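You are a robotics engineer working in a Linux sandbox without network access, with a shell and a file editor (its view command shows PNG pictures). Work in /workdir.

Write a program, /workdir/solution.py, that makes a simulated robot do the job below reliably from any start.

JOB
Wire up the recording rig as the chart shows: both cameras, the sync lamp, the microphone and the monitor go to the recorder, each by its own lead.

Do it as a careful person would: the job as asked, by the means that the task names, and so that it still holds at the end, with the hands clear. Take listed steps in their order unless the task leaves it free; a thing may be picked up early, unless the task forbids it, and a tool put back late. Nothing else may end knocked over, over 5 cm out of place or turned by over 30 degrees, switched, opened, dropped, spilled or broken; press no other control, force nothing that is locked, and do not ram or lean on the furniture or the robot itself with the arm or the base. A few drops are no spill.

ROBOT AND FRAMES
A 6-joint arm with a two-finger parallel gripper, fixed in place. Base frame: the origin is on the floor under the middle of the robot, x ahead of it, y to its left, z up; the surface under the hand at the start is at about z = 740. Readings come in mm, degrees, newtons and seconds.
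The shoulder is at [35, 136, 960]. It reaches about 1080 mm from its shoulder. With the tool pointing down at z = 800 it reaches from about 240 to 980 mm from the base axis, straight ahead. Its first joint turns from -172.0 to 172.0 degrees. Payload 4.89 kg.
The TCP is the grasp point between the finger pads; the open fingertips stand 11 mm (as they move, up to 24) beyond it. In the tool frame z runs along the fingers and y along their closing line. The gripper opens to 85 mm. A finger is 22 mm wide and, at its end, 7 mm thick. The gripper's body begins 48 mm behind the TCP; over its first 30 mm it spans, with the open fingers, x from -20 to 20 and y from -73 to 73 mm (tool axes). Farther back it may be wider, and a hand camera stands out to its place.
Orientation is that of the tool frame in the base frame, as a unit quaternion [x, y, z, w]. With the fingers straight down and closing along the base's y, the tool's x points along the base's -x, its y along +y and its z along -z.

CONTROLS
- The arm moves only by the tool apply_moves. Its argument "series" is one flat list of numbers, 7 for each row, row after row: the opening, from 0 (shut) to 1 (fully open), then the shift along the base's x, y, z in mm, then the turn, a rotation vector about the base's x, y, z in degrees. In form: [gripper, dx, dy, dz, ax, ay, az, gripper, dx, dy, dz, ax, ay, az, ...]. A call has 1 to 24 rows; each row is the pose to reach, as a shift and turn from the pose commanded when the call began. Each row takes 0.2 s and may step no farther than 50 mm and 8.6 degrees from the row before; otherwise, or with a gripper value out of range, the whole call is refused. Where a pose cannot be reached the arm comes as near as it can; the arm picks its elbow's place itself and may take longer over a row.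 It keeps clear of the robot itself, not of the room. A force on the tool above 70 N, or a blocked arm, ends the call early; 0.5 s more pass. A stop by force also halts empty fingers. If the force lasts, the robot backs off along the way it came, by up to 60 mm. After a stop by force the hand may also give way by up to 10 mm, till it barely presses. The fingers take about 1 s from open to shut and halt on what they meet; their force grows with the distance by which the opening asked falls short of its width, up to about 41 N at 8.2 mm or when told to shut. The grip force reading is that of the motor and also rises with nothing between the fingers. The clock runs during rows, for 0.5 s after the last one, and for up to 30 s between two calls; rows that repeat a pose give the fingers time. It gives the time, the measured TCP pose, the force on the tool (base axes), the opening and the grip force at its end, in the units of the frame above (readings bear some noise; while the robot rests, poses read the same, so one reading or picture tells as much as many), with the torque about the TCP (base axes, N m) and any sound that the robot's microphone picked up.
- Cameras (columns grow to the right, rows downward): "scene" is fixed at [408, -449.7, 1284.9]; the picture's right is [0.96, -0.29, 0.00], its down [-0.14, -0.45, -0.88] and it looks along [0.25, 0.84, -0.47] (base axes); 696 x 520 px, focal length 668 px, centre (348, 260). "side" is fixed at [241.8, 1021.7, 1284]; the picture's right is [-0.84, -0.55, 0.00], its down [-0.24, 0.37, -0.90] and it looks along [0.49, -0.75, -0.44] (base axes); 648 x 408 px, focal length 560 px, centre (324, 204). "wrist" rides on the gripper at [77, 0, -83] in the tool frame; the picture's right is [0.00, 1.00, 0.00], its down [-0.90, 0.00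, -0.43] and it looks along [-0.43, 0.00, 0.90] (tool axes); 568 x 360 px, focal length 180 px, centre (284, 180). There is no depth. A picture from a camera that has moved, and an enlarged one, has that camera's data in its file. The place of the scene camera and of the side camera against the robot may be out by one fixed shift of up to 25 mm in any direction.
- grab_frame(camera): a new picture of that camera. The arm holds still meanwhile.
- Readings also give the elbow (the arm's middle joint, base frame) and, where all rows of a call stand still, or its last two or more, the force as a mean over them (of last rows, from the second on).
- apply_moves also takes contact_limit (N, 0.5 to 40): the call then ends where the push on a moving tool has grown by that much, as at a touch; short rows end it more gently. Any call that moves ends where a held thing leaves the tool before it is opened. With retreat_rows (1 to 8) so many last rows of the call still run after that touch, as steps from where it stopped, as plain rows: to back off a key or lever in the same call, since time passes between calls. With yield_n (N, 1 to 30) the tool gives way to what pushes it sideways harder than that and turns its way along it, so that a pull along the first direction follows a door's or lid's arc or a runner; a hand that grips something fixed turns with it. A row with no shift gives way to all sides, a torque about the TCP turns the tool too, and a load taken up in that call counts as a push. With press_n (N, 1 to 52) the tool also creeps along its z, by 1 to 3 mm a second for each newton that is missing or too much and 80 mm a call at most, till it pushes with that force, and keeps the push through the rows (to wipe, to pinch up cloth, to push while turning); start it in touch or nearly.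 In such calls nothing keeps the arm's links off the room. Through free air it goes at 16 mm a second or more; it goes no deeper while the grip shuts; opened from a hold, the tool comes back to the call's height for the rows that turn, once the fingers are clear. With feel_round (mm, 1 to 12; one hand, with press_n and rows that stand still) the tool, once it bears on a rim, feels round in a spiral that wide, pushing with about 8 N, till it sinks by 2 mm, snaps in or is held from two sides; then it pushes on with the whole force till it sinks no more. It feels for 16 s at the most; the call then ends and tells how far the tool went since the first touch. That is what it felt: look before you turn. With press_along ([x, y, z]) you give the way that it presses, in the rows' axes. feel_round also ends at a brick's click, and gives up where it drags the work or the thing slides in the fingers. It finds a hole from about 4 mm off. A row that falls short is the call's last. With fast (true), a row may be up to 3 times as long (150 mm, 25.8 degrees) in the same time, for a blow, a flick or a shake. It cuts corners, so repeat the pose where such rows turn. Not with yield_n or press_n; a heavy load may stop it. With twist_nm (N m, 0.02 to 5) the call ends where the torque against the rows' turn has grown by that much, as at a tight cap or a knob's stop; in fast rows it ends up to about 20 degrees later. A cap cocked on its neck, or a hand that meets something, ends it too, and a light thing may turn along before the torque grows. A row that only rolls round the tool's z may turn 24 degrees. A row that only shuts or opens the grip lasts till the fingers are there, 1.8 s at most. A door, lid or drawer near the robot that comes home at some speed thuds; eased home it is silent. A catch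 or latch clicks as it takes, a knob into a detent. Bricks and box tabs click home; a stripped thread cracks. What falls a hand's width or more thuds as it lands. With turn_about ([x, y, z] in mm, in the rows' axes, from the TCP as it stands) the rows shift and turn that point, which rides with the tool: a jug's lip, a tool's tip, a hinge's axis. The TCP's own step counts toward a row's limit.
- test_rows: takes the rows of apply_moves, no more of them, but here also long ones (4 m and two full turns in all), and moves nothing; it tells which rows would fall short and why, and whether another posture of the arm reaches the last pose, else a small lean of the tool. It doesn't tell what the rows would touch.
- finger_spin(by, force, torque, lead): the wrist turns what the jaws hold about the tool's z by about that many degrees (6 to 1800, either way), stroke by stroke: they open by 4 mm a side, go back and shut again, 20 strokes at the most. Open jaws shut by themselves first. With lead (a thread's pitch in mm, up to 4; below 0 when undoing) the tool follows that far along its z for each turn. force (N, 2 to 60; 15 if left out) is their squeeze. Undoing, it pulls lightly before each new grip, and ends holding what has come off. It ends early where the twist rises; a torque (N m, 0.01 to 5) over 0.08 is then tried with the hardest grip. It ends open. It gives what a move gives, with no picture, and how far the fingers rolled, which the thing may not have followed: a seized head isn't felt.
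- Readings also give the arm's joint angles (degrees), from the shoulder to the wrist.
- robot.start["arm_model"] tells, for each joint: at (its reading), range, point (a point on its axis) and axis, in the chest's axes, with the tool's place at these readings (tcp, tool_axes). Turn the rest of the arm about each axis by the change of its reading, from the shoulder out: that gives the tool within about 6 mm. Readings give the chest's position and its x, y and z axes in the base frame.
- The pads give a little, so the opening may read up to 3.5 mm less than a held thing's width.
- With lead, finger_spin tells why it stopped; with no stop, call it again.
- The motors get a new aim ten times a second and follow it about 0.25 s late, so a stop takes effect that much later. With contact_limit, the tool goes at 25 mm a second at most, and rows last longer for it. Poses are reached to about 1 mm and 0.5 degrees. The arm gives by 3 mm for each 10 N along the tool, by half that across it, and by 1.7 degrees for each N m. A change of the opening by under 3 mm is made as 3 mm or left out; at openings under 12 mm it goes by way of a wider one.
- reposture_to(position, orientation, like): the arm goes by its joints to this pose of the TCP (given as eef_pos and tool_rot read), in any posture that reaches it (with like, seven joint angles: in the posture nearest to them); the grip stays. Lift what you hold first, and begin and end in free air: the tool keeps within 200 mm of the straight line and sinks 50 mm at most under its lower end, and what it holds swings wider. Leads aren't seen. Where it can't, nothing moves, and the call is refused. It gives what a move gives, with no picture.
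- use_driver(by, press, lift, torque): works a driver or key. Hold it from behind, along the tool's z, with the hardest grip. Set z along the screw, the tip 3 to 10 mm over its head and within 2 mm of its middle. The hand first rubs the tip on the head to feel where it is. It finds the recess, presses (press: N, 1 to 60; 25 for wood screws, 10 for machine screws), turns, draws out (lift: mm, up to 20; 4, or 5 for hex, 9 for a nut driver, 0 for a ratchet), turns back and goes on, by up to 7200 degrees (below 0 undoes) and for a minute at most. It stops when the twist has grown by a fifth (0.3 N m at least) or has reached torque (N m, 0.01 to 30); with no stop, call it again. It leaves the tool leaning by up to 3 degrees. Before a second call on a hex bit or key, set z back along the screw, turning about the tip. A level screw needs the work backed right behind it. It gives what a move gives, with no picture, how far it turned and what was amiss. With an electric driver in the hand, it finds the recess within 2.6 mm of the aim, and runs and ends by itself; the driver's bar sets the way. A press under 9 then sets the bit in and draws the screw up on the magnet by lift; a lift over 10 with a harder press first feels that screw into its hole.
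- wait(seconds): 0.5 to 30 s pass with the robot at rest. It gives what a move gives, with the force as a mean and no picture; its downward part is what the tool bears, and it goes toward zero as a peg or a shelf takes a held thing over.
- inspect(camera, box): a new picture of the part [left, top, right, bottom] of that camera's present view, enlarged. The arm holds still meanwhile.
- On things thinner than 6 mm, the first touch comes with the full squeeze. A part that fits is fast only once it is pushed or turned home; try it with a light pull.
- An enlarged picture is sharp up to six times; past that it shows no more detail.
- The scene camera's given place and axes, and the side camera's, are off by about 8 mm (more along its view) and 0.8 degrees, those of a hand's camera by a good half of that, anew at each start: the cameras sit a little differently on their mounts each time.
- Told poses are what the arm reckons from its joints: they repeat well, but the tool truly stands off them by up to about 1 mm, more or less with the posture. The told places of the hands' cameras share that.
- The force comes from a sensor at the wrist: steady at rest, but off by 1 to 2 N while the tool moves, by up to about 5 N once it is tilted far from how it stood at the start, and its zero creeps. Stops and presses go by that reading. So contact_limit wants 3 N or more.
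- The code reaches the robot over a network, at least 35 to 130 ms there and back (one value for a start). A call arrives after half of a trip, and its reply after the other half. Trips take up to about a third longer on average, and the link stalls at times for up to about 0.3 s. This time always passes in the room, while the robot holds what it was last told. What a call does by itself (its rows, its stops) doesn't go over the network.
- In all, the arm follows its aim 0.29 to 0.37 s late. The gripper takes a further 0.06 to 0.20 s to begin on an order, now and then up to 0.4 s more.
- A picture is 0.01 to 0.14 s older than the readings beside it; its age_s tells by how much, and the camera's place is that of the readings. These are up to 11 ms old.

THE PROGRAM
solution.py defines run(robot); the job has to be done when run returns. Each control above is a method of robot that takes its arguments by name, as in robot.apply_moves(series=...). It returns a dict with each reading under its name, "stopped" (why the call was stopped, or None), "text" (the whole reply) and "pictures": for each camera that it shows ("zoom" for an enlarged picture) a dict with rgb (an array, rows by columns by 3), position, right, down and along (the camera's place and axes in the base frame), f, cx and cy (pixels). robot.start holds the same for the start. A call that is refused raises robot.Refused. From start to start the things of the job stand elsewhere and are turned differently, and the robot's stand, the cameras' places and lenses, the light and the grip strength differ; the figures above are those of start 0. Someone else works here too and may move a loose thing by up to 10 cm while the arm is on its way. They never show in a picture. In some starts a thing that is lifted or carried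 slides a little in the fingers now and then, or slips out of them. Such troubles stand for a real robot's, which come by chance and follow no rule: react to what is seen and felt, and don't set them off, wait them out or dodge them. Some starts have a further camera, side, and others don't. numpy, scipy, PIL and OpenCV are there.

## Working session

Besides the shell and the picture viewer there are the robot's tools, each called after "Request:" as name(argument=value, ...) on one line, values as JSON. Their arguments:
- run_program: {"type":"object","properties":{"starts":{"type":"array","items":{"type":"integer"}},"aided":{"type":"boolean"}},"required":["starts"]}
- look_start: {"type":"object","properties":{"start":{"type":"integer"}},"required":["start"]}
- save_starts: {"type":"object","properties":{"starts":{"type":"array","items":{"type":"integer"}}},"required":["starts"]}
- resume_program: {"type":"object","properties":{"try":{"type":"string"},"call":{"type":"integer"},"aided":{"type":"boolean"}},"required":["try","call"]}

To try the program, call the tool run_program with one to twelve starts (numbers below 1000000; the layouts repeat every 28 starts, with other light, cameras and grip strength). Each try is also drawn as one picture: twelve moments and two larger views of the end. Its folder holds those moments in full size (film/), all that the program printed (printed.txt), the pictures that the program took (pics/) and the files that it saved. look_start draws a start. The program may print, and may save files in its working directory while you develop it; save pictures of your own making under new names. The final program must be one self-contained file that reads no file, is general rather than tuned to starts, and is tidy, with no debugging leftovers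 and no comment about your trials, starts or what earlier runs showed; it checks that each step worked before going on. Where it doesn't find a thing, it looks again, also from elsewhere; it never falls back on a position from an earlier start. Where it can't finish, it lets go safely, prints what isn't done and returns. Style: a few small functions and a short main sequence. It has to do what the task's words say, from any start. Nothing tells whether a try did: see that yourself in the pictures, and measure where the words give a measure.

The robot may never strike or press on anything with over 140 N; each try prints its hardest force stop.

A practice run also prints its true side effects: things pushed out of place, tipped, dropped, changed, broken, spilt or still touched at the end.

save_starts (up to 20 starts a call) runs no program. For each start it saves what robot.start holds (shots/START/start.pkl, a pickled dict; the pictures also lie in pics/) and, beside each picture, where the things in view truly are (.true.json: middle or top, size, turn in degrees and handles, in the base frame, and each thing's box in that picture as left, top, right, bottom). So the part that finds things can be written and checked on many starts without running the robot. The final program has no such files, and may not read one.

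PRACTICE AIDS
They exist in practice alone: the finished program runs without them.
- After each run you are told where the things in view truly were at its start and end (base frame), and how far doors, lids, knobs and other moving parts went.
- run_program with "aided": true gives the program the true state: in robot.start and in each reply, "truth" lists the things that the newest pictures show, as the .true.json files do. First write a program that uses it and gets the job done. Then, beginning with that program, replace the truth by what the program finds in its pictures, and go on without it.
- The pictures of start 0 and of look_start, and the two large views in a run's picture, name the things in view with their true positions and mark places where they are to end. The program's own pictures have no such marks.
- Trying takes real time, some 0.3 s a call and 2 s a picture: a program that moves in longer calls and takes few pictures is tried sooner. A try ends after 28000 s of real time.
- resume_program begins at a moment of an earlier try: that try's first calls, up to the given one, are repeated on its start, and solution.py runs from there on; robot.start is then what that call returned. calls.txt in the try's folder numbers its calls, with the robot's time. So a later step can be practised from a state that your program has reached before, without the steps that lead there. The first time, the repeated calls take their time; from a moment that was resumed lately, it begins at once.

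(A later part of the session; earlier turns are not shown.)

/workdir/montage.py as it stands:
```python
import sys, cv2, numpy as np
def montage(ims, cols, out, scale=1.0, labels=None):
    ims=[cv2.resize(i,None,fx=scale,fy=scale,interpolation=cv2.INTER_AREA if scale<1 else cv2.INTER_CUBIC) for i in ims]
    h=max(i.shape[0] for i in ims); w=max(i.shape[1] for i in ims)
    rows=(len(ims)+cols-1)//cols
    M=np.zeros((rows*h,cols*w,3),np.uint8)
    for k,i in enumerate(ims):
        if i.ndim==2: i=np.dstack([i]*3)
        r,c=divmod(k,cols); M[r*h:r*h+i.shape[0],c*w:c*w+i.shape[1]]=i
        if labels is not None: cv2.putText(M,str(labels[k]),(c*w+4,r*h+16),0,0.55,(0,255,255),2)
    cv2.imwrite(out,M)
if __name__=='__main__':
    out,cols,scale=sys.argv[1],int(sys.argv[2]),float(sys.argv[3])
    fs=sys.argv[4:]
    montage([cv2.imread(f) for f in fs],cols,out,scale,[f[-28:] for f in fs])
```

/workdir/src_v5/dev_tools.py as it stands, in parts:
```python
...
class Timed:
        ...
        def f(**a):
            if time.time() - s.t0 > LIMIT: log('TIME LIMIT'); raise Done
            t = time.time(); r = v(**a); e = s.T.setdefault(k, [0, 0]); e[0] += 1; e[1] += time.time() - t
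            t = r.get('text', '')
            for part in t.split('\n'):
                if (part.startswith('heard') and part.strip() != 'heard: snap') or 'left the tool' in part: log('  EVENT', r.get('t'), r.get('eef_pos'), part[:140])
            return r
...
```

Request:
run_program(starts=[49,51,52,54,55,58,59,63,69,74,75,128])

```text
start 49: the program ran to its end; ended at 1594 s after 726 calls; force stops 0; side effects: none; picture: runs/021_start49/film.png
truly, at the start (base frame, mm): blue lead middle [662.0, 152.0, 743.0]; blue plug middle [642.0, 301.0, 746.0], turned -7.0 degrees; blue plug middle [682.0, 296.0, 746.0], turned -7.0 degrees; orange lead middle [503.0, 442.0, 743.0]; orange plug middle [527.0, 298.0, 746.0], turned -162.0 degrees; orange plug middle [566.0, 310.0, 746.0], turned -165.0 degrees; red lead middle [616.0, -1.0, 743.0]; red plug middle [575.0, 143.0, 746.0], turned 8.0 degrees; red plug middle [615.0, 148.0, 746.0], turned 8.0 degrees; white lead middle [537.0, 548.0, 743.0]; white plug middle [517.0, 403.0, 747.0], turned 178.0 degrees; white plug middle [557.0, 403.0, 746.0], turned -179.0 degrees; yellow lead middle [626.0, 637.0, 743.0]; yellow plug middle [667.0, 494.0, 746.0], turned -156.0 degrees; yellow plug middle [703.0, 510.0, 746.0], turned -156.0 degrees
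truly, at the end (base frame, mm): blue lead middle [617.0, 567.0, 770.0]; blue plug middle [737.0, 435.0, 782.0], turned 90.0 degrees; blue plug middle [737.0, 705.0, 782.0], turned -90.0 degrees; orange lead middle [603.0, 508.0, 756.0]; orange plug middle [736.0, 389.0, 782.0], turned -91.0 degrees; orange plug middle [735.0, 610.0, 782.0], turned -90.0 degrees; red lead middle [596.0, 435.0, 763.0]; red plug middle [737.0, 520.0, 782.0], turned -90.0 degrees; red plug middle [737.0, 343.0, 782.0], turned -90.0 degrees; white lead middle [644.0, 156.0, 766.0]; white plug middle [735.0, 75.0, 782.0], turned 90.0 degrees; white plug middle [735.0, 251.0, 782.0], turned 90.0 degrees; yellow lead middle [617.0, 63.0, 772.0]; yellow plug middle [737.0, 205.0, 782.0], turned -89.0 degrees; yellow plug middle [736.0, -65.0, 782.0], turned 89.0 degrees
All ten plugs are home.

start 51: the program ran to its end; ended at 1454 s after 658 calls; force stops 0; side effects: none; picture: runs/021_start51/film.png
truly, at the start (base frame, mm): blue lead middle [672.0, 16.0, 743.0]; blue plug middle [713.0, 158.0, 746.0], turned -24.0 degrees; blue plug middle [750.0, 142.0, 746.0], turned -24.0 degrees; orange lead middle [713.0, 392.0, 743.0]; orange plug middle [638.0, 266.0, 746.0], turned 157.0 degrees; orange plug middle [675.0, 250.0, 746.0], turned 157.0 degrees; red lead middle [714.0, 110.0, 746.0]; red plug middle [724.0, 257.0, 746.0], turned -12.0 degrees; red plug middle [763.0, 248.0, 746.0], turned -12.0 degrees; white lead middle [607.0, 557.0, 743.0]; white plug middle [610.0, 410.0, 746.0], turned -171.0 degrees; white plug middle [649.0, 417.0, 746.0], turned -171.0 degrees; yellow lead middle [817.0, 546.0, 767.0]; yellow plug middle [701.0, 468.0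, 746.0], turned 142.0 degrees; yellow plug middle [733.0, 444.0, 746.0], turned 142.0 degrees
truly, at the end (base frame, mm): blue lead middle [659.0, 524.0, 756.0]; blue plug middle [787.0, 655.0, 782.0], turned -90.0 degrees; blue plug middle [787.0, 385.0, 782.0], turned -90.0 degrees; orange lead middle [657.0, 449.0, 765.0]; orange plug middle [785.0, 560.0, 782.0], turned -90.0 degrees; orange plug middle [785.0, 339.0, 782.0], turned 90.0 degrees; red lead middle [682.0, 336.0, 775.0]; red plug middle [788.0, 293.0, 782.0], turned -90.0 degrees; red plug middle [787.0, 470.0, 782.0], turned -90.0 degrees; white lead middle [695.0, 119.0, 759.0]; white plug middle [785.0, 201.0, 782.0], turned -90.0 degrees; white plug middle [785.0, 25.0, 782.0], turned 90.0 degrees; yellow lead middle [664.0, 14.0, 758.0]; yellow plug middle [787.0, 155.0, 782.0], turned -89.0 degrees; yellow plug middle [787.0, -115.0, 782.0], turned 90.0 degrees
All ten plugs are home.

start 52: the program ran to its end; ended at 3180 s after 1390 calls; force stops 0; side effects: rr white lead b is still touched; picture: runs/021_start52/film.png
truly, at the start (base frame, mm): blue lead middle [606.0, -20.0, 743.0]; blue plug middle [581.0, 122.0, 746.0], turned 11.0 degrees; blue plug middle [621.0, 129.0, 746.0], turned 11.0 degrees; orange lead middle [437.0, 424.0, 743.0]; orange plug middle [494.0, 288.0, 746.0], turned -154.0 degrees; orange plug middle [527.0, 311.0, 746.0], turned -150.0 degrees; red lead middle [418.0, 22.0, 743.0]; red plug middle [452.0, 167.0, 746.0], turned -21.0 degrees; red plug middle [490.0, 153.0, 746.0], turned -21.0 degrees; white lead middle [394.0, 462.0, 745.0]; white plug middle [396.0, 322.0, 746.0], turned -167.0 degrees; white plug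 middle [423.0, 314.0, 746.0], turned -175.0 degrees; yellow lead middle [576.0, 556.0, 743.0]; yellow plug middle [537.0, 413.0, 746.0], turned 173.0 degrees; yellow plug middle [577.0, 408.0, 746.0], turned 173.0 degrees
truly, at the end (base frame, mm): blue lead middle [658.0, -175.0, 767.0]; blue plug middle [904.0, -204.0, 748.0], turned -54.0 degrees; blue plug middle [410.0, -168.0, 746.0], turned 89.0 degrees; orange lead middle [517.0, 446.0, 774.0]; orange plug middle [635.0, 560.0, 782.0], turned -90.0 degrees; orange plug middle [635.0, 339.0, 783.0], turned 90.0 degrees; red lead middle [661.0, -244.0, 743.0]; red plug middle [922.0, -272.0, 747.0], turned -85.0 degrees; red plug middle [398.0, -247.0, 747.0], turned 86.0 degrees; white lead middle [494.0, -85.0, 1049.0]; white plug middle [500.0, -117.0, 788.0], turned 100.0 degrees; white plug middle [543.0, -46.0, 1289.0], turned -44.0 degrees; yellow lead middle [462.0, 117.0, 765.0]; yellow plug middle [637.0, 155.0, 782.0], turned -90.0 degrees; yellow plug middle [436.0, -40.0, 748.0], turned -22.0 degrees
red lead: the hand was stopped on its way
white lead: something lies under the fingers
white lead: something lies under the fingers
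yellow lead: something lies under the fingers
white lead: something lies under the fingers
white lead: something lies under the fingers
white lead: something lies under the fingers
white lead: the plug does not lie where and as it seemed to

start 54: the program ran to its end; ended at 1341 s after 652 calls; force stops 0; side effects: none; picture: runs/021_start54/film.png
truly, at the start (base frame, mm): blue lead middle [556.0, 117.0, 744.0]; blue plug middle [565.0, 259.0, 747.0], turned -13.0 degrees; blue plug middle [601.0, 263.0, 746.0], turned -5.0 degrees; orange lead middle [474.0, 537.0, 743.0]; orange plug middle [484.0, 391.0, 746.0], turned -168.0 degrees; orange plug middle [523.0, 399.0, 746.0], turned -168.0 degrees; red lead middle [532.0, 120.0, 744.0]; red plug middle [477.0, 260.0, 746.0], turned 11.0 degrees; red plug middle [515.0, 267.0, 746.0], turned 11.0 degrees; white lead middle [382.0, 614.0, 743.0]; white plug middle [408.0, 470.0, 746.0], turned -162.0 degrees; white plug middle [446.0, 483.0, 746.0], turned -162.0 degrees; yellow lead middle [588.0, 575.0, 743.0]; yellow plug middle [576.0, 427.0, 746.0], turned -177.0 degrees; yellow plug middle [616.0, 429.0, 746.0], turned -177.0 degrees
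truly, at the end (base frame, mm): blue lead middle [510.0, 668.0, 755.0]; blue plug middle [637.0, 805.0, 782.0], turned -90.0 degrees; blue plug middle [637.0, 535.0, 782.0], turned -90.0 degrees; orange lead middle [514.0, 590.0, 772.0]; orange plug middle [635.0, 710.0, 782.0], turned -90.0 degrees; orange plug middle [635.0, 489.0, 782.0], turned 90.0 degrees; red lead middle [548.0, 544.0, 776.0]; red plug middle [637.0, 443.0, 782.0], turned 90.0 degrees; red plug middle [638.0, 620.0, 782.0], turned -90.0 degrees; white lead middle [564.0, 234.0, 756.0]; white plug middle [634.0, 351.0, 782.0], turned -89.0 degrees; white plug middle [635.0, 175.0, 782.0], turned -90.0 degrees; yellow lead middle [519.0, 168.0, 772.0]; yellow plug middle [636.0, 305.0, 782.0], turned -89.0 degrees; yellow plug middle [636.0, 35.0, 782.0], turned 90.0 degrees
white lead: something lies under the fingers
All ten plugs are home.

start 55: the program ran to its end; ended at 1390 s after 668 calls; force stops 0; side effects: none; picture: runs/021_start55/film.png
truly, at the start (base frame, mm): blue lead middle [605.0, 79.0, 743.0]; blue plug middle [576.0, 221.0, 746.0], turned 13.0 degrees; blue plug middle [615.0, 229.0, 746.0], turned 13.0 degrees; orange lead middle [318.0, 562.0, 718.0]; orange plug middle [369.0, 429.0, 747.0], turned -143.0 degrees; orange plug middle [402.0, 454.0, 746.0], turned -144.0 degrees; red lead middle [395.0, 160.0, 743.0]; red plug middle [434.0, 304.0, 746.0], turned -23.0 degrees; red plug middle [471.0, 288.0, 746.0], turned -23.0 degrees; white lead middle [497.0, 444.0, 743.0]; white plug middle [558.0, 311.0, 746.0], turned -148.0 degrees; white plug middle [591.0, 332.0, 746.0], turned -148.0 degrees; yellow lead middle [620.0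, 575.0, 743.0]; yellow plug middle [569.0, 446.0, 746.0], turned 149.0 degrees; yellow plug middle [603.0, 425.0, 746.0], turned 149.0 degrees
truly, at the end (base frame, mm): blue lead middle [511.0, 559.0, 766.0]; blue plug middle [637.0, 435.0, 782.0], turned 90.0 degrees; blue plug middle [637.0, 705.0, 782.0], turned -90.0 degrees; orange lead middle [503.0, 500.0, 757.0]; orange plug middle [635.0, 389.0, 783.0], turned -90.0 degrees; orange plug middle [635.0, 610.0, 782.0], turned -95.0 degrees; red lead middle [539.0, 452.0, 777.0]; red plug middle [638.0, 343.0, 782.0], turned 89.0 degrees; red plug middle [638.0, 520.0, 782.0], turned -90.0 degrees; white lead middle [497.0, 162.0, 756.0]; white plug middle [634.0, 75.0, 782.0], turned -89.0 degrees; white plug middle [634.0, 251.0, 782.0], turned -89.0 degrees; yellow lead middle [525.0, 76.0, 770.0]; yellow plug middle [637.0, 205.0, 782.0], turned -90.0 degrees; yellow plug middle [637.0, -65.0, 782.0], turned 90.0 degrees
All ten plugs are home.

start 58: the program ran to its end; ended at 1412 s after 667 calls; force stops 0; side effects: none; picture: runs/021_start58/film.png
truly, at the start (base frame, mm): blue lead middle [546.0, 168.0, 743.0]; blue plug middle [598.0, 307.0, 746.0], turned -28.0 degrees; blue plug middle [633.0, 288.0, 746.0], turned -28.0 degrees; orange lead middle [453.0, 498.0, 743.0]; orange plug middle [500.0, 369.0, 746.0], turned -165.0 degrees; orange plug middle [539.0, 379.0, 746.0], turned -165.0 degrees; red lead middle [463.0, 134.0, 743.0]; red plug middle [495.0, 280.0, 746.0], turned -20.0 degrees; red plug middle [532.0, 266.0, 746.0], turned -20.0 degrees; white lead middle [517.0, 616.0, 743.0]; white plug middle [488.0, 472.0, 746.0], turned 176.0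 degrees; white plug middle [528.0, 470.0, 746.0], turned 176.0 degrees; yellow lead middle [658.0, 600.0, 743.0]; yellow plug middle [614.0, 463.0, 746.0], turned 161.0 degrees; yellow plug middle [652.0, 449.0, 746.0], turned 161.0 degrees
truly, at the end (base frame, mm): blue lead middle [575.0, 622.0, 758.0]; blue plug middle [687.0, 485.0, 782.0], turned -90.0 degrees; blue plug middle [687.0, 755.0, 782.0], turned -90.0 degrees; orange lead middle [559.0, 531.0, 756.0]; orange plug middle [686.0, 439.0, 782.0], turned -90.0 degrees; orange plug middle [685.0, 660.0, 782.0], turned -90.0 degrees; red lead middle [548.0, 490.0, 758.0]; red plug middle [688.0, 570.0, 782.0], turned -90.0 degrees; red plug middle [688.0, 393.0, 782.0], turned -90.0 degrees; white lead middle [548.0, 210.0, 757.0]; white plug middle [685.0, 125.0, 782.0], turned -91.0 degrees; white plug middle [685.0, 301.0, 782.0], turned -90.0 degrees; yellow lead middle [576.0, 124.0, 771.0]; yellow plug middle [687.0, 255.0, 782.0], turned -90.0 degrees; yellow plug middle [687.0, -15.0, 782.0], turned 90.0 degrees
blue lead: something lies under the fingers
All ten plugs are home.

start 59: the program ran to its end; ended at 1494 s after 714 calls; force stops 0; side effects: none; picture: runs/021_start59/film.png
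truly, at the start (base frame, mm): blue lead middle [681.0, 110.0, 744.0]; blue plug middle [645.0, 250.0, 746.0], turned 6.0 degrees; blue plug middle [675.0, 260.0, 746.0], turned 4.0 degrees; orange lead middle [508.0, 627.0, 744.0]; orange plug middle [465.0, 484.0, 747.0], turned 171.0 degrees; orange plug middle [509.0, 482.0, 747.0], turned 175.0 degrees; red lead middle [618.0, 156.0, 743.0]; red plug middle [555.0, 293.0, 746.0], turned 16.0 degrees; red plug middle [595.0, 300.0, 746.0], turned 15.0 degrees; white lead middle [503.0, 519.0, 743.0]; white plug middle [500.0, 378.0, 746.0], turned -177.0 degrees; white plug middle [540.0, 372.0, 746.0], turned -171.0 degrees; yellow lead middle [710.0, 624.0, 743.0]; yellow plug middle [656.0, 491.0, 746.0], turned 156.0 degrees; yellow plug middle [692.0, 475.0, 746.0], turned 156.0 degrees
truly, at the end (base frame, mm): blue lead middle [621.0, 560.0, 764.0]; blue plug middle [737.0, 435.0, 782.0], turned -90.0 degrees; blue plug middle [737.0, 705.0, 782.0], turned -90.0 degrees; orange lead middle [603.0, 500.0, 756.0]; orange plug middle [735.0, 389.0, 782.0], turned -90.0 degrees; orange plug middle [736.0, 610.0, 782.0], turned -90.0 degrees; red lead middle [630.0, 415.0, 772.0]; red plug middle [737.0, 520.0, 782.0], turned 90.0 degrees; red plug middle [738.0, 343.0, 782.0], turned -90.0 degrees; white lead middle [598.0, 161.0, 756.0]; white plug middle [735.0, 75.0, 782.0], turned -90.0 degrees; white plug middle [735.0, 251.0, 782.0], turned -91.0 degrees; yellow lead middle [618.0, 72.0, 768.0]; yellow plug middle [736.0, 205.0, 782.0], turned -91.0 degrees; yellow plug middle [736.0, -64.0, 782.0], turned 88.0 degrees
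orange lead: something lies under the fingers
All ten plugs are home.

start 63: the program ran to its end; ended at 1315 s after 619 calls; force stops 0; side effects: none; picture: runs/021_start63/film.png
truly, at the start (base frame, mm): blue lead middle [593.0, 165.0, 743.0]; blue plug middle [562.0, 305.0, 746.0], turned 14.0 degrees; blue plug middle [601.0, 315.0, 746.0], turned 14.0 degrees; orange lead middle [390.0, 534.0, 743.0]; orange plug middle [416.0, 390.0, 746.0], turned -162.0 degrees; orange plug middle [454.0, 403.0, 746.0], turned -162.0 degrees; red lead middle [520.0, 270.0, 743.0]; red plug middle [547.0, 385.0, 746.0], turned 20.0 degrees; red plug middle [585.0, 399.0, 746.0], turned 20.0 degrees; white lead middle [391.0, 673.0, 743.0]; white plug middle [448.0, 538.0, 746.0], turned -149.0 degrees; white plug middle [482.0, 558.0, 746.0], turned -149.0 degrees; yellow lead middle [512.0, 674.0, 743.0]; yellow plug middle [566.0, 536.0, 746.0], turned -151.0 degrees; yellow plug middle [601.0, 556.0, 746.0], turned -151.0 degrees; wiring chart middle [890.0, 364.0, 903.0], turned -93.0 degrees
truly, at the end (base frame, mm): blue lead middle [509.0, 676.0, 757.0]; blue plug middle [637.0, 804.0, 782.0], turned -89.0 degrees; blue plug middle [637.0, 535.0, 782.0], turned -90.0 degrees; orange lead middle [502.0, 600.0, 757.0]; orange plug middle [635.0, 489.0, 782.0], turned -90.0 degrees; orange plug middle [636.0, 710.0, 782.0], turned -89.0 degrees; red lead middle [572.0, 602.0, 763.0]; red plug middle [638.0, 443.0, 782.0], turned -90.0 degrees; red plug middle [638.0, 620.0, 782.0], turned -90.0 degrees; white lead middle [541.0, 262.0, 764.0]; white plug middle [635.0, 351.0, 782.0], turned -90.0 degrees; white plug middle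 [634.0, 175.0, 782.0], turned 90.0 degrees; yellow lead middle [547.0, 178.0, 776.0]; yellow plug middle [637.0, 305.0, 782.0], turned -89.0 degrees; yellow plug middle [637.0, 35.0, 782.0], turned 90.0 degrees
All ten plugs are home.

start 69: the program ran to its end; ended at 1459 s after 676 calls; force stops 0; side effects: none; picture: runs/021_start69/film.png
truly, at the start (base frame, mm): blue lead middle [538.0, 166.0, 743.0]; blue plug middle [540.0, 314.0, 746.0], turned -8.0 degrees; blue plug middle [580.0, 308.0, 746.0], turned -8.0 degrees; orange lead middle [333.0, 658.0, 727.0]; orange plug middle [364.0, 518.0, 746.0], turned -155.0 degrees; orange plug middle [401.0, 534.0, 746.0], turned -156.0 degrees; red lead middle [428.0, 200.0, 743.0]; red plug middle [424.0, 349.0, 746.0], turned -6.0 degrees; red plug middle [464.0, 344.0, 746.0], turned -6.0 degrees; white lead middle [574.0, 532.0, 743.0]; white plug middle [547.0, 388.0, 746.0], turned 178.0 degrees; white plug middle [587.0, 387.0, 746.0], turned 177.0 degrees; yellow lead middle [574.0, 676.0, 743.0]; yellow plug middle [520.0, 531.0, 746.0], turned 169.0 degrees; yellow plug middle [565.0, 534.0, 746.0], turned 162.0 degrees
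truly, at the end (base frame, mm): blue lead middle [523.0, 623.0, 756.0]; blue plug middle [637.0, 485.0, 782.0], turned -90.0 degrees; blue plug middle [637.0, 755.0, 782.0], turned -90.0 degrees; orange lead middle [503.0, 549.0, 756.0]; orange plug middle [636.0, 439.0, 782.0], turned -90.0 degrees; orange plug middle [635.0, 660.0, 782.0], turned -91.0 degrees; red lead middle [497.0, 486.0, 759.0]; red plug middle [638.0, 570.0, 782.0], turned -90.0 degrees; red plug middle [638.0, 393.0, 782.0], turned -90.0 degrees; white lead middle [497.0, 214.0, 757.0]; white plug middle [635.0, 125.0, 782.0], turned -91.0 degrees; white plug middle [635.0, 300.0, 782.0], turned -88.0 degrees; yellow lead middle [531.0, 121.0, 756.0]; yellow plug middle [637.0, 255.0, 782.0], turned -90.0 degrees; yellow plug middle [637.0, -15.0, 782.0], turned -91.0 degrees
All ten plugs are home.

start 74: the program ran to its end; ended at 3271 s after 1744 calls; force stops 0; side effects: none; picture: runs/021_start74/film.png
truly, at the start (base frame, mm): blue lead middle [648.0, 190.0, 743.0]; blue plug middle [632.0, 335.0, 746.0], turned 3.0 degrees; blue plug middle [678.0, 338.0, 746.0], turned -4.0 degrees; orange lead middle [514.0, 579.0, 743.0]; orange plug middle [472.0, 432.0, 746.0], turned 168.0 degrees; orange plug middle [516.0, 440.0, 746.0], turned 170.0 degrees; red lead middle [639.0, 277.0, 744.0]; red plug middle [599.0, 424.0, 746.0], turned 14.0 degrees; red plug middle [634.0, 421.0, 746.0], turned 10.0 degrees; white lead middle [490.0, 707.0, 745.0]; white plug middle [516.0, 561.0, 747.0], turned -169.0 degrees; white plug middle [555.0, 578.0, 747.0], turned -160.0 degrees; yellow lead middle [558.0, 671.0, 744.0]; yellow plug middle [603.0, 538.0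, 746.0], turned -150.0 degrees; yellow plug middle [642.0, 541.0, 746.0], turned -155.0 degrees
truly, at the end (base frame, mm): blue lead middle [561.0, 673.0, 754.0]; blue plug middle [687.0, 804.0, 782.0], turned -88.0 degrees; blue plug middle [687.0, 535.0, 782.0], turned -90.0 degrees; orange lead middle [557.0, 609.0, 754.0]; orange plug middle [686.0, 489.0, 782.0], turned -90.0 degrees; orange plug middle [685.0, 710.0, 782.0], turned -89.0 degrees; red lead middle [564.0, 528.0, 759.0]; red plug middle [688.0, 443.0, 782.0], turned -90.0 degrees; red plug middle [688.0, 620.0, 782.0], turned -90.0 degrees; white lead middle [717.0, -41.0, 746.0]; white plug middle [949.0, -4.0, 748.0], turned 102.0 degrees; white plug middle [497.0, 20.0, 746.0], turned -120.0 degrees; yellow lead middle [633.0, -45.0, 745.0]; yellow plug middle [495.0, -40.0, 747.0], turned 105.0 degrees; yellow plug middle [489.0, -16.0, 747.0], turned 80.0 degrees
white lead: something lies under the fingers
yellow lead: something lies under the fingers
yellow lead: neither a plug nor the cord is to be got at
yellow lead: neither a plug nor the cord is to be got at
yellow lead: neither a plug nor the cord is to be got at
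yellow lead: neither a plug nor the cord is to be got at
yellow lead: neither a plug nor the cord is to be got at
yellow lead: neither a plug nor the cord is to be got at
yellow lead: neither a plug nor the cord is to be got at
yellow lead: neither a plug nor the cord is to be got at
yellow lead: neither a plug nor the cord is to be got at
yellow lead: neither a plug nor the cord is to be got at
yellow lead: neither a plug nor the cord is to be got at
white lead: neither a plug nor the cord is to be got at
white lead: neither a plug nor the cord is to be got at
white lead: neither a plug nor the cord is to be got at
white lead: neither a plug nor the cord is to be got at
white lead: neither a plug nor the cord is to be got at
white lead: neither a plug nor the cord is to be got at
white lead: neither a plug nor the cord is to be got at
white lead: neither a plug nor the cord is to be got at
white lead: neither a plug nor the cord is to be got at
orange lead: something lies under the fingers
orange lead: something lies under the fingers
orange lead: something lies under the fingers
orange lead: something lies under the fingers
blue lead: the fingers did not close on the plug alone
Not plugged in: SCREEN, CAM 2, monitor, black camera

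start 75: the program ran to its end; ended at 1304 s after 629 calls; force stops 0; side effects: none; picture: runs/021_start75/film.png
truly, at the start (base frame, mm): blue lead middle [675.0, 13.0, 743.0]; blue plug middle [630.0, 144.0, 746.0], turned 29.0 degrees; blue plug middle [665.0, 163.0, 746.0], turned 29.0 degrees; orange lead middle [524.0, 439.0, 744.0]; orange plug middle [469.0, 305.0, 746.0], turned 168.0 degrees; orange plug middle [509.0, 297.0, 746.0], turned 168.0 degrees; red lead middle [612.0, 178.0, 743.0]; red plug middle [617.0, 303.0, 746.0], turned 23.0 degrees; red plug middle [654.0, 319.0, 746.0], turned 23.0 degrees; white lead middle [456.0, 530.0, 743.0]; white plug middle [497.0, 389.0, 746.0], turned -156.0 degrees; white plug middle [534.0, 406.0, 746.0], turned -156.0 degrees; yellow lead middle [568.0, 645.0, 743.0]; yellow plug middle [619.0, 506.0, 746.0], turned -152.0 degrees; yellow plug middle [655.0, 524.0, 746.0], turned -152.0 degrees
truly, at the end (base frame, mm): blue lead middle [560.0, 581.0, 758.0]; blue plug middle [687.0, 705.0, 782.0], turned -88.0 degrees; blue plug middle [687.0, 435.0, 782.0], turned -90.0 degrees; orange lead middle [552.0, 505.0, 757.0]; orange plug middle [686.0, 389.0, 782.0], turned -90.0 degrees; orange plug middle [686.0, 610.0, 782.0], turned -90.0 degrees; red lead middle [555.0, 466.0, 762.0]; red plug middle [688.0, 520.0, 782.0], turned -90.0 degrees; red plug middle [687.0, 343.0, 782.0], turned -90.0 degrees; white lead middle [548.0, 162.0, 755.0]; white plug middle [684.0, 75.0, 782.0], turned -91.0 degrees; white plug middle [685.0, 251.0, 782.0], turned -90.0 degrees; yellow lead middle [569.0, 74.0, 768.0]; yellow plug middle [687.0, 205.0, 782.0], turned -90.0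 degrees; yellow plug middle [686.0, -65.0, 782.0], turned 89.0 degrees
All ten plugs are home.

start 128: the program ran to its end; ended at 1466 s after 675 calls; force stops 0; side effects: none; picture: runs/021_start128/film.png
truly, at the start (base frame, mm): blue lead middle [543.0, 191.0, 744.0]; blue plug middle [576.0, 336.0, 747.0], turned -19.0 degrees; blue plug middle [612.0, 322.0, 746.0], turned -19.0 degrees; orange lead middle [538.0, 600.0, 746.0]; orange plug middle [514.0, 456.0, 746.0], turned -179.0 degrees; orange plug middle [554.0, 457.0, 746.0], turned -179.0 degrees; red lead middle [510.0, 313.0, 743.0]; red plug middle [432.0, 439.0, 746.0], turned 24.0 degrees; red plug middle [468.0, 456.0, 746.0], turned 24.0 degrees; white lead middle [445.0, 718.0, 743.0]; white plug middle [459.0, 572.0, 746.0], turned -167.0 degrees; white plug middle [498.0, 581.0, 746.0], turned -167.0 degrees; yellow lead middle [579.0, 728.0, 743.0]; yellow plug middle [548.0, 591.0, 746.0], turned 160.0 degrees; yellow plug middle [586.0, 577.0, 746.0], turned 160.0 degrees
truly, at the end (base frame, mm): blue lead middle [508.0, 720.0, 760.0]; blue plug middle [637.0, 855.0, 782.0], turned -89.0 degrees; blue plug middle [637.0, 585.0, 782.0], turned -90.0 degrees; orange lead middle [542.0, 626.0, 756.0]; orange plug middle [635.0, 760.0, 783.0], turned -90.0 degrees; orange plug middle [635.0, 539.0, 782.0], turned -91.0 degrees; red lead middle [505.0, 580.0, 770.0]; red plug middle [637.0, 493.0, 782.0], turned 90.0 degrees; red plug middle [637.0, 670.0, 782.0], turned -90.0 degrees; white lead middle [539.0, 316.0, 764.0]; white plug middle [635.0, 401.0, 782.0], turned -91.0 degrees; white plug middle [635.0, 226.0, 782.0], turned 89.0 degrees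; yellow lead middle [543.0, 232.0, 770.0]; yellow plug middle [637.0, 355.0, 782.0], turned -91.0 degrees; yellow plug middle [637.0, 85.0, 782.0], turned 89.0 degrees
All ten plugs are home.
```

```bash
cd /workdir; python3 lg.py 021_start52 | grep -v "^ seen.* 0.0 \[0 0 0\]" | cut -c1-250; python3 - <<'E'
from montage import montage
import cv2,glob
fs=sorted(glob.glob('runs/021_start52/map*.png'))
montage([cv2.imread(f) for f in fs],5,'/workdir/v.png',0.32,[f[-6:-4] for f in fs])
E
```

```text
rig [649.1 269.3 740] 0.1 slack 150
 free [blue, red, yellow, white] {o/w: 2, w/o: 55, w/y: 5}
red PARK ['microphone', 'MIC'] t 53.8 map00
 look 0.84 [193.6 -91.5 6.5] [69 0 0] | refit 0.66 [193.1 -91.4 6.1] [69 -2 4]
 short 0.2 | grip 12.7
 lanes -500 -510
 STOP [429.2 -219.1 1352] [-164.9 50 -180] t: 114.1 | eef_po  eef_pos: [434.3, -183.0, 1352.2]   force: [0.6, 0.1, -2.0]   out of reach, approached as far as the arm can: row 17 (row 17: the arm would meet the robot's body; short by 14.0 mm and 0.0 d
 FAILED the hand was stopped on its way None [215.4 -452 612.2]
 free [blue, red, white] {y/w: 2, w/o: 55, w/y: 10}
red PARK ['microphone', 'MIC'] t 152.1 map01
 look 0.83 [175.6 -450.4 6.5] [-3 0 0] | refit 0.65 [175.7 -450.7 6.5] [-2 -1 5]
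 short 0.3 | grip 12.7
 lanes -455 -543 | draped at [265 -455 0] 0
 free [blue, white] {w/o: 59, w/y: 9}
blue PARK ['white camera', 'CAM 1'] t 251.9 map02
 look 0.83 [70.8 -135.8 6.5] [101 0 0] | refit 0.78 [70.6 -135.8 6] [101 0 0]
 short 0.1 | grip 16.0
 lanes -455 -478 | draped at [265 -455 0] 0
 free [white] {w/o: 61, w/y: 7}
white ['monitor', 'SCREEN'] t 350.4 map03
 look 0.82 [250.9 38.2 6.5] [-77 0 0] | refit 0.76 [250.6 37.9 6.5] [-77 0 -1]
 short 9.2
 FAILED something lies under the fingers G [255.6 61 35.6]
 seen monitor 0.05 [1.9 0.1 0]
 seen monitor 0.13 [3.6 -2.6 0]
 seen monitor 0.09 [4.7 1.4 0]
 seen SCREEN 0.04 [1.8 0.1 0]
 seen SCREEN 0.12 [3 -2.7 0]
 seen SCREEN 0.06 [1.5 0 0]
 free [yellow, white] {o/w: 4, w/o: 52, w/y: 5}
white ['monitor', 'SCREEN'] t 404.7 map04
 look 0.83 [225.1 30.2 6.5] [-84 0 0] | refit 0.76 [224.5 29.6 6.4] [-85 0 -1]
 short 12.4
 FAILED something lies under the fingers G [226.2 53.3 38.7]
 seen monitor 0.05 [2.2 0 0]
 seen monitor 0.13 [3.7 -2.3 0]
 seen monitor 0.06 [4.8 1.3 0]
 seen SCREEN 0.04 [2 0.1 0]
 seen SCREEN 0.07 [2.9 0.3 0]
 seen SCREEN 0.05 [1.5 1.5 0]
 free [white] {w/o: 53, w/y: 7}
white ['monitor', 'SCREEN'] t 456.6 map05
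 look 0.3 [230.2 22.6 6.5] [-109 0 0]
 look 0.41 [226.1 48.8 6.5] [90 0 0]
 cord at [266.8 107.5 5] 102 71
 lanes -500 -510 | draped at [265 -500 0] 0
 free [orange, yellow] {}
yellow ['black camera', 'CAM 2'] t 556.2 map06
 look 0.83 [74.4 124.9 6.5] [-97 0 0] | refit 0.71 [74.3 125.2 6] [-97 0 0]
 short 0.5 | grip 16.0 | draped at [195 -363 0] 0 | held 0.73 [-2.8 0.5 0] [0 -29.5 0.3] | push 10.4:6(3) 9.6:6(6) 9.5:11(5)
 feel False 9.5 [-7 0.2 1] t: 671.5 | ee | held 0.69 [0.1 0.6 0.1] [0.3 0.4 0.1] | push 10.8:5(5) 9.6:5(3) 9.5:9(5) 9.5:15(3)
 feel False 9.5 [-9.3 -1.2 2.5] t: 705.5 | held 0.69 [0.3 0.4 0.3] [0.1 0 0] | push 11.3:3(2) 10.1:8(4) 10.1:11(5) 10.1:13(4)
 feel False 9.9 [-7 0.4 0.1] t: 737.4 | 
 MISSED CAM 2
 lanes -500 -510 | draped at [265 -500 0] 0
 free [orange] {}
orange ['sync lamp', 'SYNC'] t 820.4 map07
 look 0.83 [149.7 5.9 6.5] [-63 0 0] | refit 0.59 [149.3 5.6 6.2] [-64 -1 0]
 short 0.1 | grip 12.7 | draped at [198 0 0] 0 | held 0.52 [0.2 0.7 0.5] [0.1 0.7 0] | push..3.6:14(2) 0.3:9(1)S
 free [orange] {}
orange ['SYNC'] t 950.6 map08
 look 0.82 [180.6 18.9 6.5] [-83 0 0] | refit 0.64 [179.8 18.3 6.4] [-83 -3 1]
 short 0.6 | grip 12.7 | held 0.68 [0.2 0.8 0.5] [0.1 -5.2 0] | push..2.2:17(1) -1.5:10(1)S
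yellow ['black camera', 'CAM 2'] t 1029.1 map09
 look 0.36 [-179.3 -504.8 6.5] [-176 0 0]
 look 0.69 [241.1 -496.8 6.5] [-173 0 0] | refit 0.64 [241.5 -496.8 7.2] [-174 0 -2]
 short 11.8
 FAILED something lies under the fingers G [217.9 -494.2 39]
 seen black camera 0.13 [0.3 0.6 0]
 seen black camera 0.19 [4.8 0.1 0]
 seen black camera 0.1 [-6.3 -1.4 0]
yellow ['black camera', 'CAM 2'] t 1090.3 map10
 look 0.31 [-179.2 -504.8 6.5] [-176 0 0]
 look 0.37 [-179.3 -504.1 6.5] [-178 0 0]
 cord at [-138.3 -499 5] 165 70
 lanes -540 -478 | draped at [265 -540 0] 0
yellow ['black camera', 'CAM 2'] t 1189.6 map11
 look 0.38 [-245.1 -443.8 6.5] [38 0 0]
 look 0.74 [222.7 -532.6 6.5] [-166 0 0] | refit 0.67 [223.2 -532.5 7.6] [-167 0 -1]
 short 2.2 | grip 16.0 | draped at [191 -363 0] 90 | held 0.58 [0.1 0.5 0.3] [0.6 0.3 0] | push..5.1:15(2) 1.1:10(1)S
 free [yellow] {}
yellow ['black camera'] t 1330.9 map12
 look 0.51 [208 -352.8 6.5] [-111 0 0]
 look 0.22 [251.6 -155.8 6.5] [-57 0 0]
 look 0.23 [88.1 -124.4 6.5] [-163 0 0]
 EVENT 1356.0 [596.1, 154.1, 801.6] heard: pop
 unplugged CAM 2 16.0 True | held 0.55 [0.1 0.3 0] [1.3 0.5 0] | draped at [170 -307 0] 45 | held 0.56 [0.1 0.1 0.2] [0 0.1 0] | push..4.3:15(3) 0.3:8(2)S
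 free [yellow] {}
yellow ['black camera'] t 1465.0 map13
 look 0.53 [196 -296.3 6.5] [-106 0 0]
 look 0.06 [254 -103.2 6.5] [147 0 0]
 look 0.22 [80 -119.3 6.5] [-171 0 0]
 EVENT 1489.4 [596.4, 154.6, 801.6] heard: pop
 unplugged CAM 2 16.0 True | held 0.56 [0.3 0.4 0.1] [1.6 0.2 0] | draped at [162 -378 0] 0 | held 0.59 [0.8 0.3 0.3] [0.1 0.6 0.1] | push..5.0:13(1) 1.8:9(0)S
 free [yellow] {}
yellow ['black camera'] t 1594.2 map14
 look 0.27 [9.8 -256.5 6.5] [-40 0 0]
 EVENT 1614.2 [596.2, 154.3, 801.8] heard: pop
 unplugged CAM 2 16.0 True | held 0.55 [-2 0 0] [1 0.1 0.1] | draped at [150 -322 0] 0 | held 0.62 [0.1 0.5 0.3] [0 -8.6 0] | push..4.9:18(3) 1.2:11(1)S
 free [yellow] {}
yellow ['black camera'] t 1724.3 map15
 look 0.26 [2.9 -169.2 6.5] [69 0 0]
 EVENT 1743.8 [595.9, 154.6, 801.9] heard: pop
 unplugged CAM 2 16.0 True | held 0.56 [0.5 0.1 0.1] [1.1 -1.6 0.1] | draped at [150 -390 0] 90 | held 0.58 [0.2 0.1 0.3] [0.1 0.6 0] | push..4.6:15(1) 0.8:8(1)S
 free [yellow] {}
yellow ['black camera'] t 1850.9 map16
 look 0.48 [166 -377.8 6.5] [-110 0 0]
 look 0.18 [250.5 -164.1 6.5] [56 0 0]
 look 0.29 [156.8 -319.2 6.5] [-62 0 0]
 EVENT 1876.0 [595.5, 153.9, 801.8] heard: pop
 unplugged CAM 2 16.0 True | held 0.56 [0.4 0.2 0.9] [1.5 0.2 0.1] | draped at [191 -314 0] 45 | held 0.6 [0.1 0.1 0.2] [0 0.2 0.1] | push..4.5:14(3) 0.8:8(1)S
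 free [yellow] {}
yellow ['black camera'] t 1984.8 map17
 look 0.54 [223.3 -312.7 6.5] [-116 0 0]
 look 0.18 [277.6 -122.5 6.5] [-78 0 0]
 look 0.0 [219.5 -118.9 6.5] [-16 0 0]
 EVENT 2008.8 [596.2, 154.0, 801.4] heard: pop
 unplugged CAM 2 16.0 True | held 0.55 [0 0.3 0.4] [1.8 0.5 0.1] | draped at [184 -377 0] 0 | held 0.58 [0.3 0.5 0.1] [0 0.3 0.1] | push..3.7:16(1) 0.0:13(1)S
 free [yellow] {}
yellow ['black camera'] t 2119.5 map18
 look 0.3 [166.3 -387.5 6.5] [-2 0 0]
 look 0.25 [113.4 -142.9 6.5] [107 0 0]
 EVENT 2142.3 [596.1, 153.7, 801.7] heard: pop
 unplugged CAM 2 16.0 True | held 0.56 [0.2 0.2 0.1] [1.5 0.3 0.1] | draped at [151 -379 0] 0 | held 0.57 [0.5 0.1 0] [0 0.1 0] | push 12.9:3(1) 12.8:9(1) 12.7:13(1)
 feel False 3.4 [-7.3 0.3 0.5] t: 2230.6 | ok-5.1
 behind 0 6.8 | push..10.3:15(1) 6.4:8(0)S | ok0.4
 free [yellow] {}
yellow ['black camera'] t 2279.5 map19
 look 0.28 [163.2 -402.9 6.5] [-177 0 0]
 EVENT 2300.6 [596.2, 153.8, 802.0] heard: pop
 unplugged CAM 2 16.0 True | held 0.57 [-1.5 0.1 0.3] [1.1 0.9 0.1] | draped at [199 -336 0] 90 | held 0.57 [0 0.1 0.4] [0.1 -2.4 0] | push..4.1:14(1) 1.3:9(2)S
white ['monitor', 'SCREEN'] t 2409.6 map20
 look 0.81 [-254.3 -493.2 6.5] [23 0 0] | refit 0.73 [-254.2 -493.5 6.5] [23 8 1]
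 spread 5.8
 short 6.2
 FAILED something lies under the fingers G [-232.1 -502.5 32.7]
 seen monitor 0.09 [1.8 -2.6 0]
 seen monitor 0.13 [3.7 -2.6 0]
 seen monitor 0.08 [4.6 1.3 0]
 seen SCREEN 0.04 [1.9 0.1 0]
 seen SCREEN 0.11 [3.2 -2.6 0]
 seen SCREEN 0.05 [1.3 0.1 0]
white ['monitor', 'SCREEN'] t 2476.1 map21
 look 0.8 [230 -474.9 6.5] [-177 0 0] | refit 0.65 [230.1 -475.2 6.7] [-177 0 0]
 spread 7.1
 short 7.1
 FAILED something lies under the fingers G [205.8 -474.1 33.7]
 seen monitor 0.05 [2.1 0 0]
 seen monitor 0.13 [4.1 -2.3 0]
 seen monitor 0.09 [4.5 1.5 0]
 seen SCREEN 0.04 [1.9 0.1 0]
 seen SCREEN 0.08 [3.1 0.3 0]
 seen SCREEN 0.04 [1.5 0.1 0]
white ['monitor', 'SCREEN'] t 2544.0 map22
 look 0.29 [237 -479.9 6.5] [-158 0 0]
 look 0.29 [237.2 -479.9 6.5] [-158 0 0]
 cord at [160.1 -473 5] -179 70
 lanes -500 -510 | draped at [265 -500 0] 0
white ['monitor', 'SCREEN'] t 2646.1 map23
 look 0.81 [253.8 -494.3 6.5] [180 0 0] | refit 0.67 [254.2 -494.5 6.7] [-180 4 0]
 short 9.5
 FAILED something lies under the fingers G [230.7 -495 36.1]
 seen monitor 0.04 [1.8 0.1 0]
 seen monitor 0.13 [3.5 -2.6 0]
 seen monitor 0.07 [4.6 1.5 0]
 seen SCREEN 0.04 [1.6 0.1 0]
 seen SCREEN 0.13 [3.1 -3.1 0]
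 seen SCREEN 0.06 [1.5 0.1 0]
white ['monitor', 'SCREEN'] t 2710.7 map24
 look 0.48 [234 -494.4 6.5] [0 0 0]
 look 0.49 [234 -494.5 6.5] [0 0 0]
 cord at [182.9 -497.4 5] 177 70
 lanes -500 -510 | draped at [265 -500 0] 0
white ['monitor', 'SCREEN'] t 2812.8 map25
 look 0.82 [212.6 -483.4 6.5] [-126 0 0] | refit 0.69 [212.7 -483.8 6.5] [-126 3 -1]
 spread 5.0
 short 0.7 | grip 20.0 | draped at [163 -371 0] 0 | held 0.57 [0.1 0 0.4] [1.8 0.7 0] | push..3.4:16(1) 0.0:9(1)S
 free [white] {}
white ['monitor'] t 2951.1 map26
 look 0.71 [165.5 -351 6.5] [-24 0 0] | refit 0.31 [166.3 -350.4 4.7] [-22 14 -3]
 FAILED the plug does not lie where and as it seemed to None [186.4 -341.8 60.9]
 seen monitor 0.04 [1.6 0.1 0]
 seen monitor 0.14 [3.3 -2.5 0]
 seen monitor 0.08 [4.7 1.4 0] | ok0.4
 free [white] {}
white ['monitor'] t 2991.8 map27
 look 0.24 [232.8 -310.8 6.5] [115 0 0]
 EVENT 3010.9 [596.4, 200.2, 801.8] heard: pop
 unplugged SCREEN 20.0 True | held 0.57 [0.3 0.1 0.2] [1.8 0.6 0.1] | draped at [150 -332 0] 90 | held 0.65 [0 0.3 0.8] [0 -4.8 0] | push..3.5:15(2) 0.1:9(1)S
 free [white] {}
white ['monitor'] t 3116.3 map28
 look 0.4 [138.5 -312.2 6.5] [-51 0 0]
 EVENT 3134.9 [595.8, 200.9, 802.4] heard: pop
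 unplugged SCREEN 20.0 True | held 0.58 [0.4 0.2 0.1] [1.8 0.3 0.1]
TIME LIMIT
```

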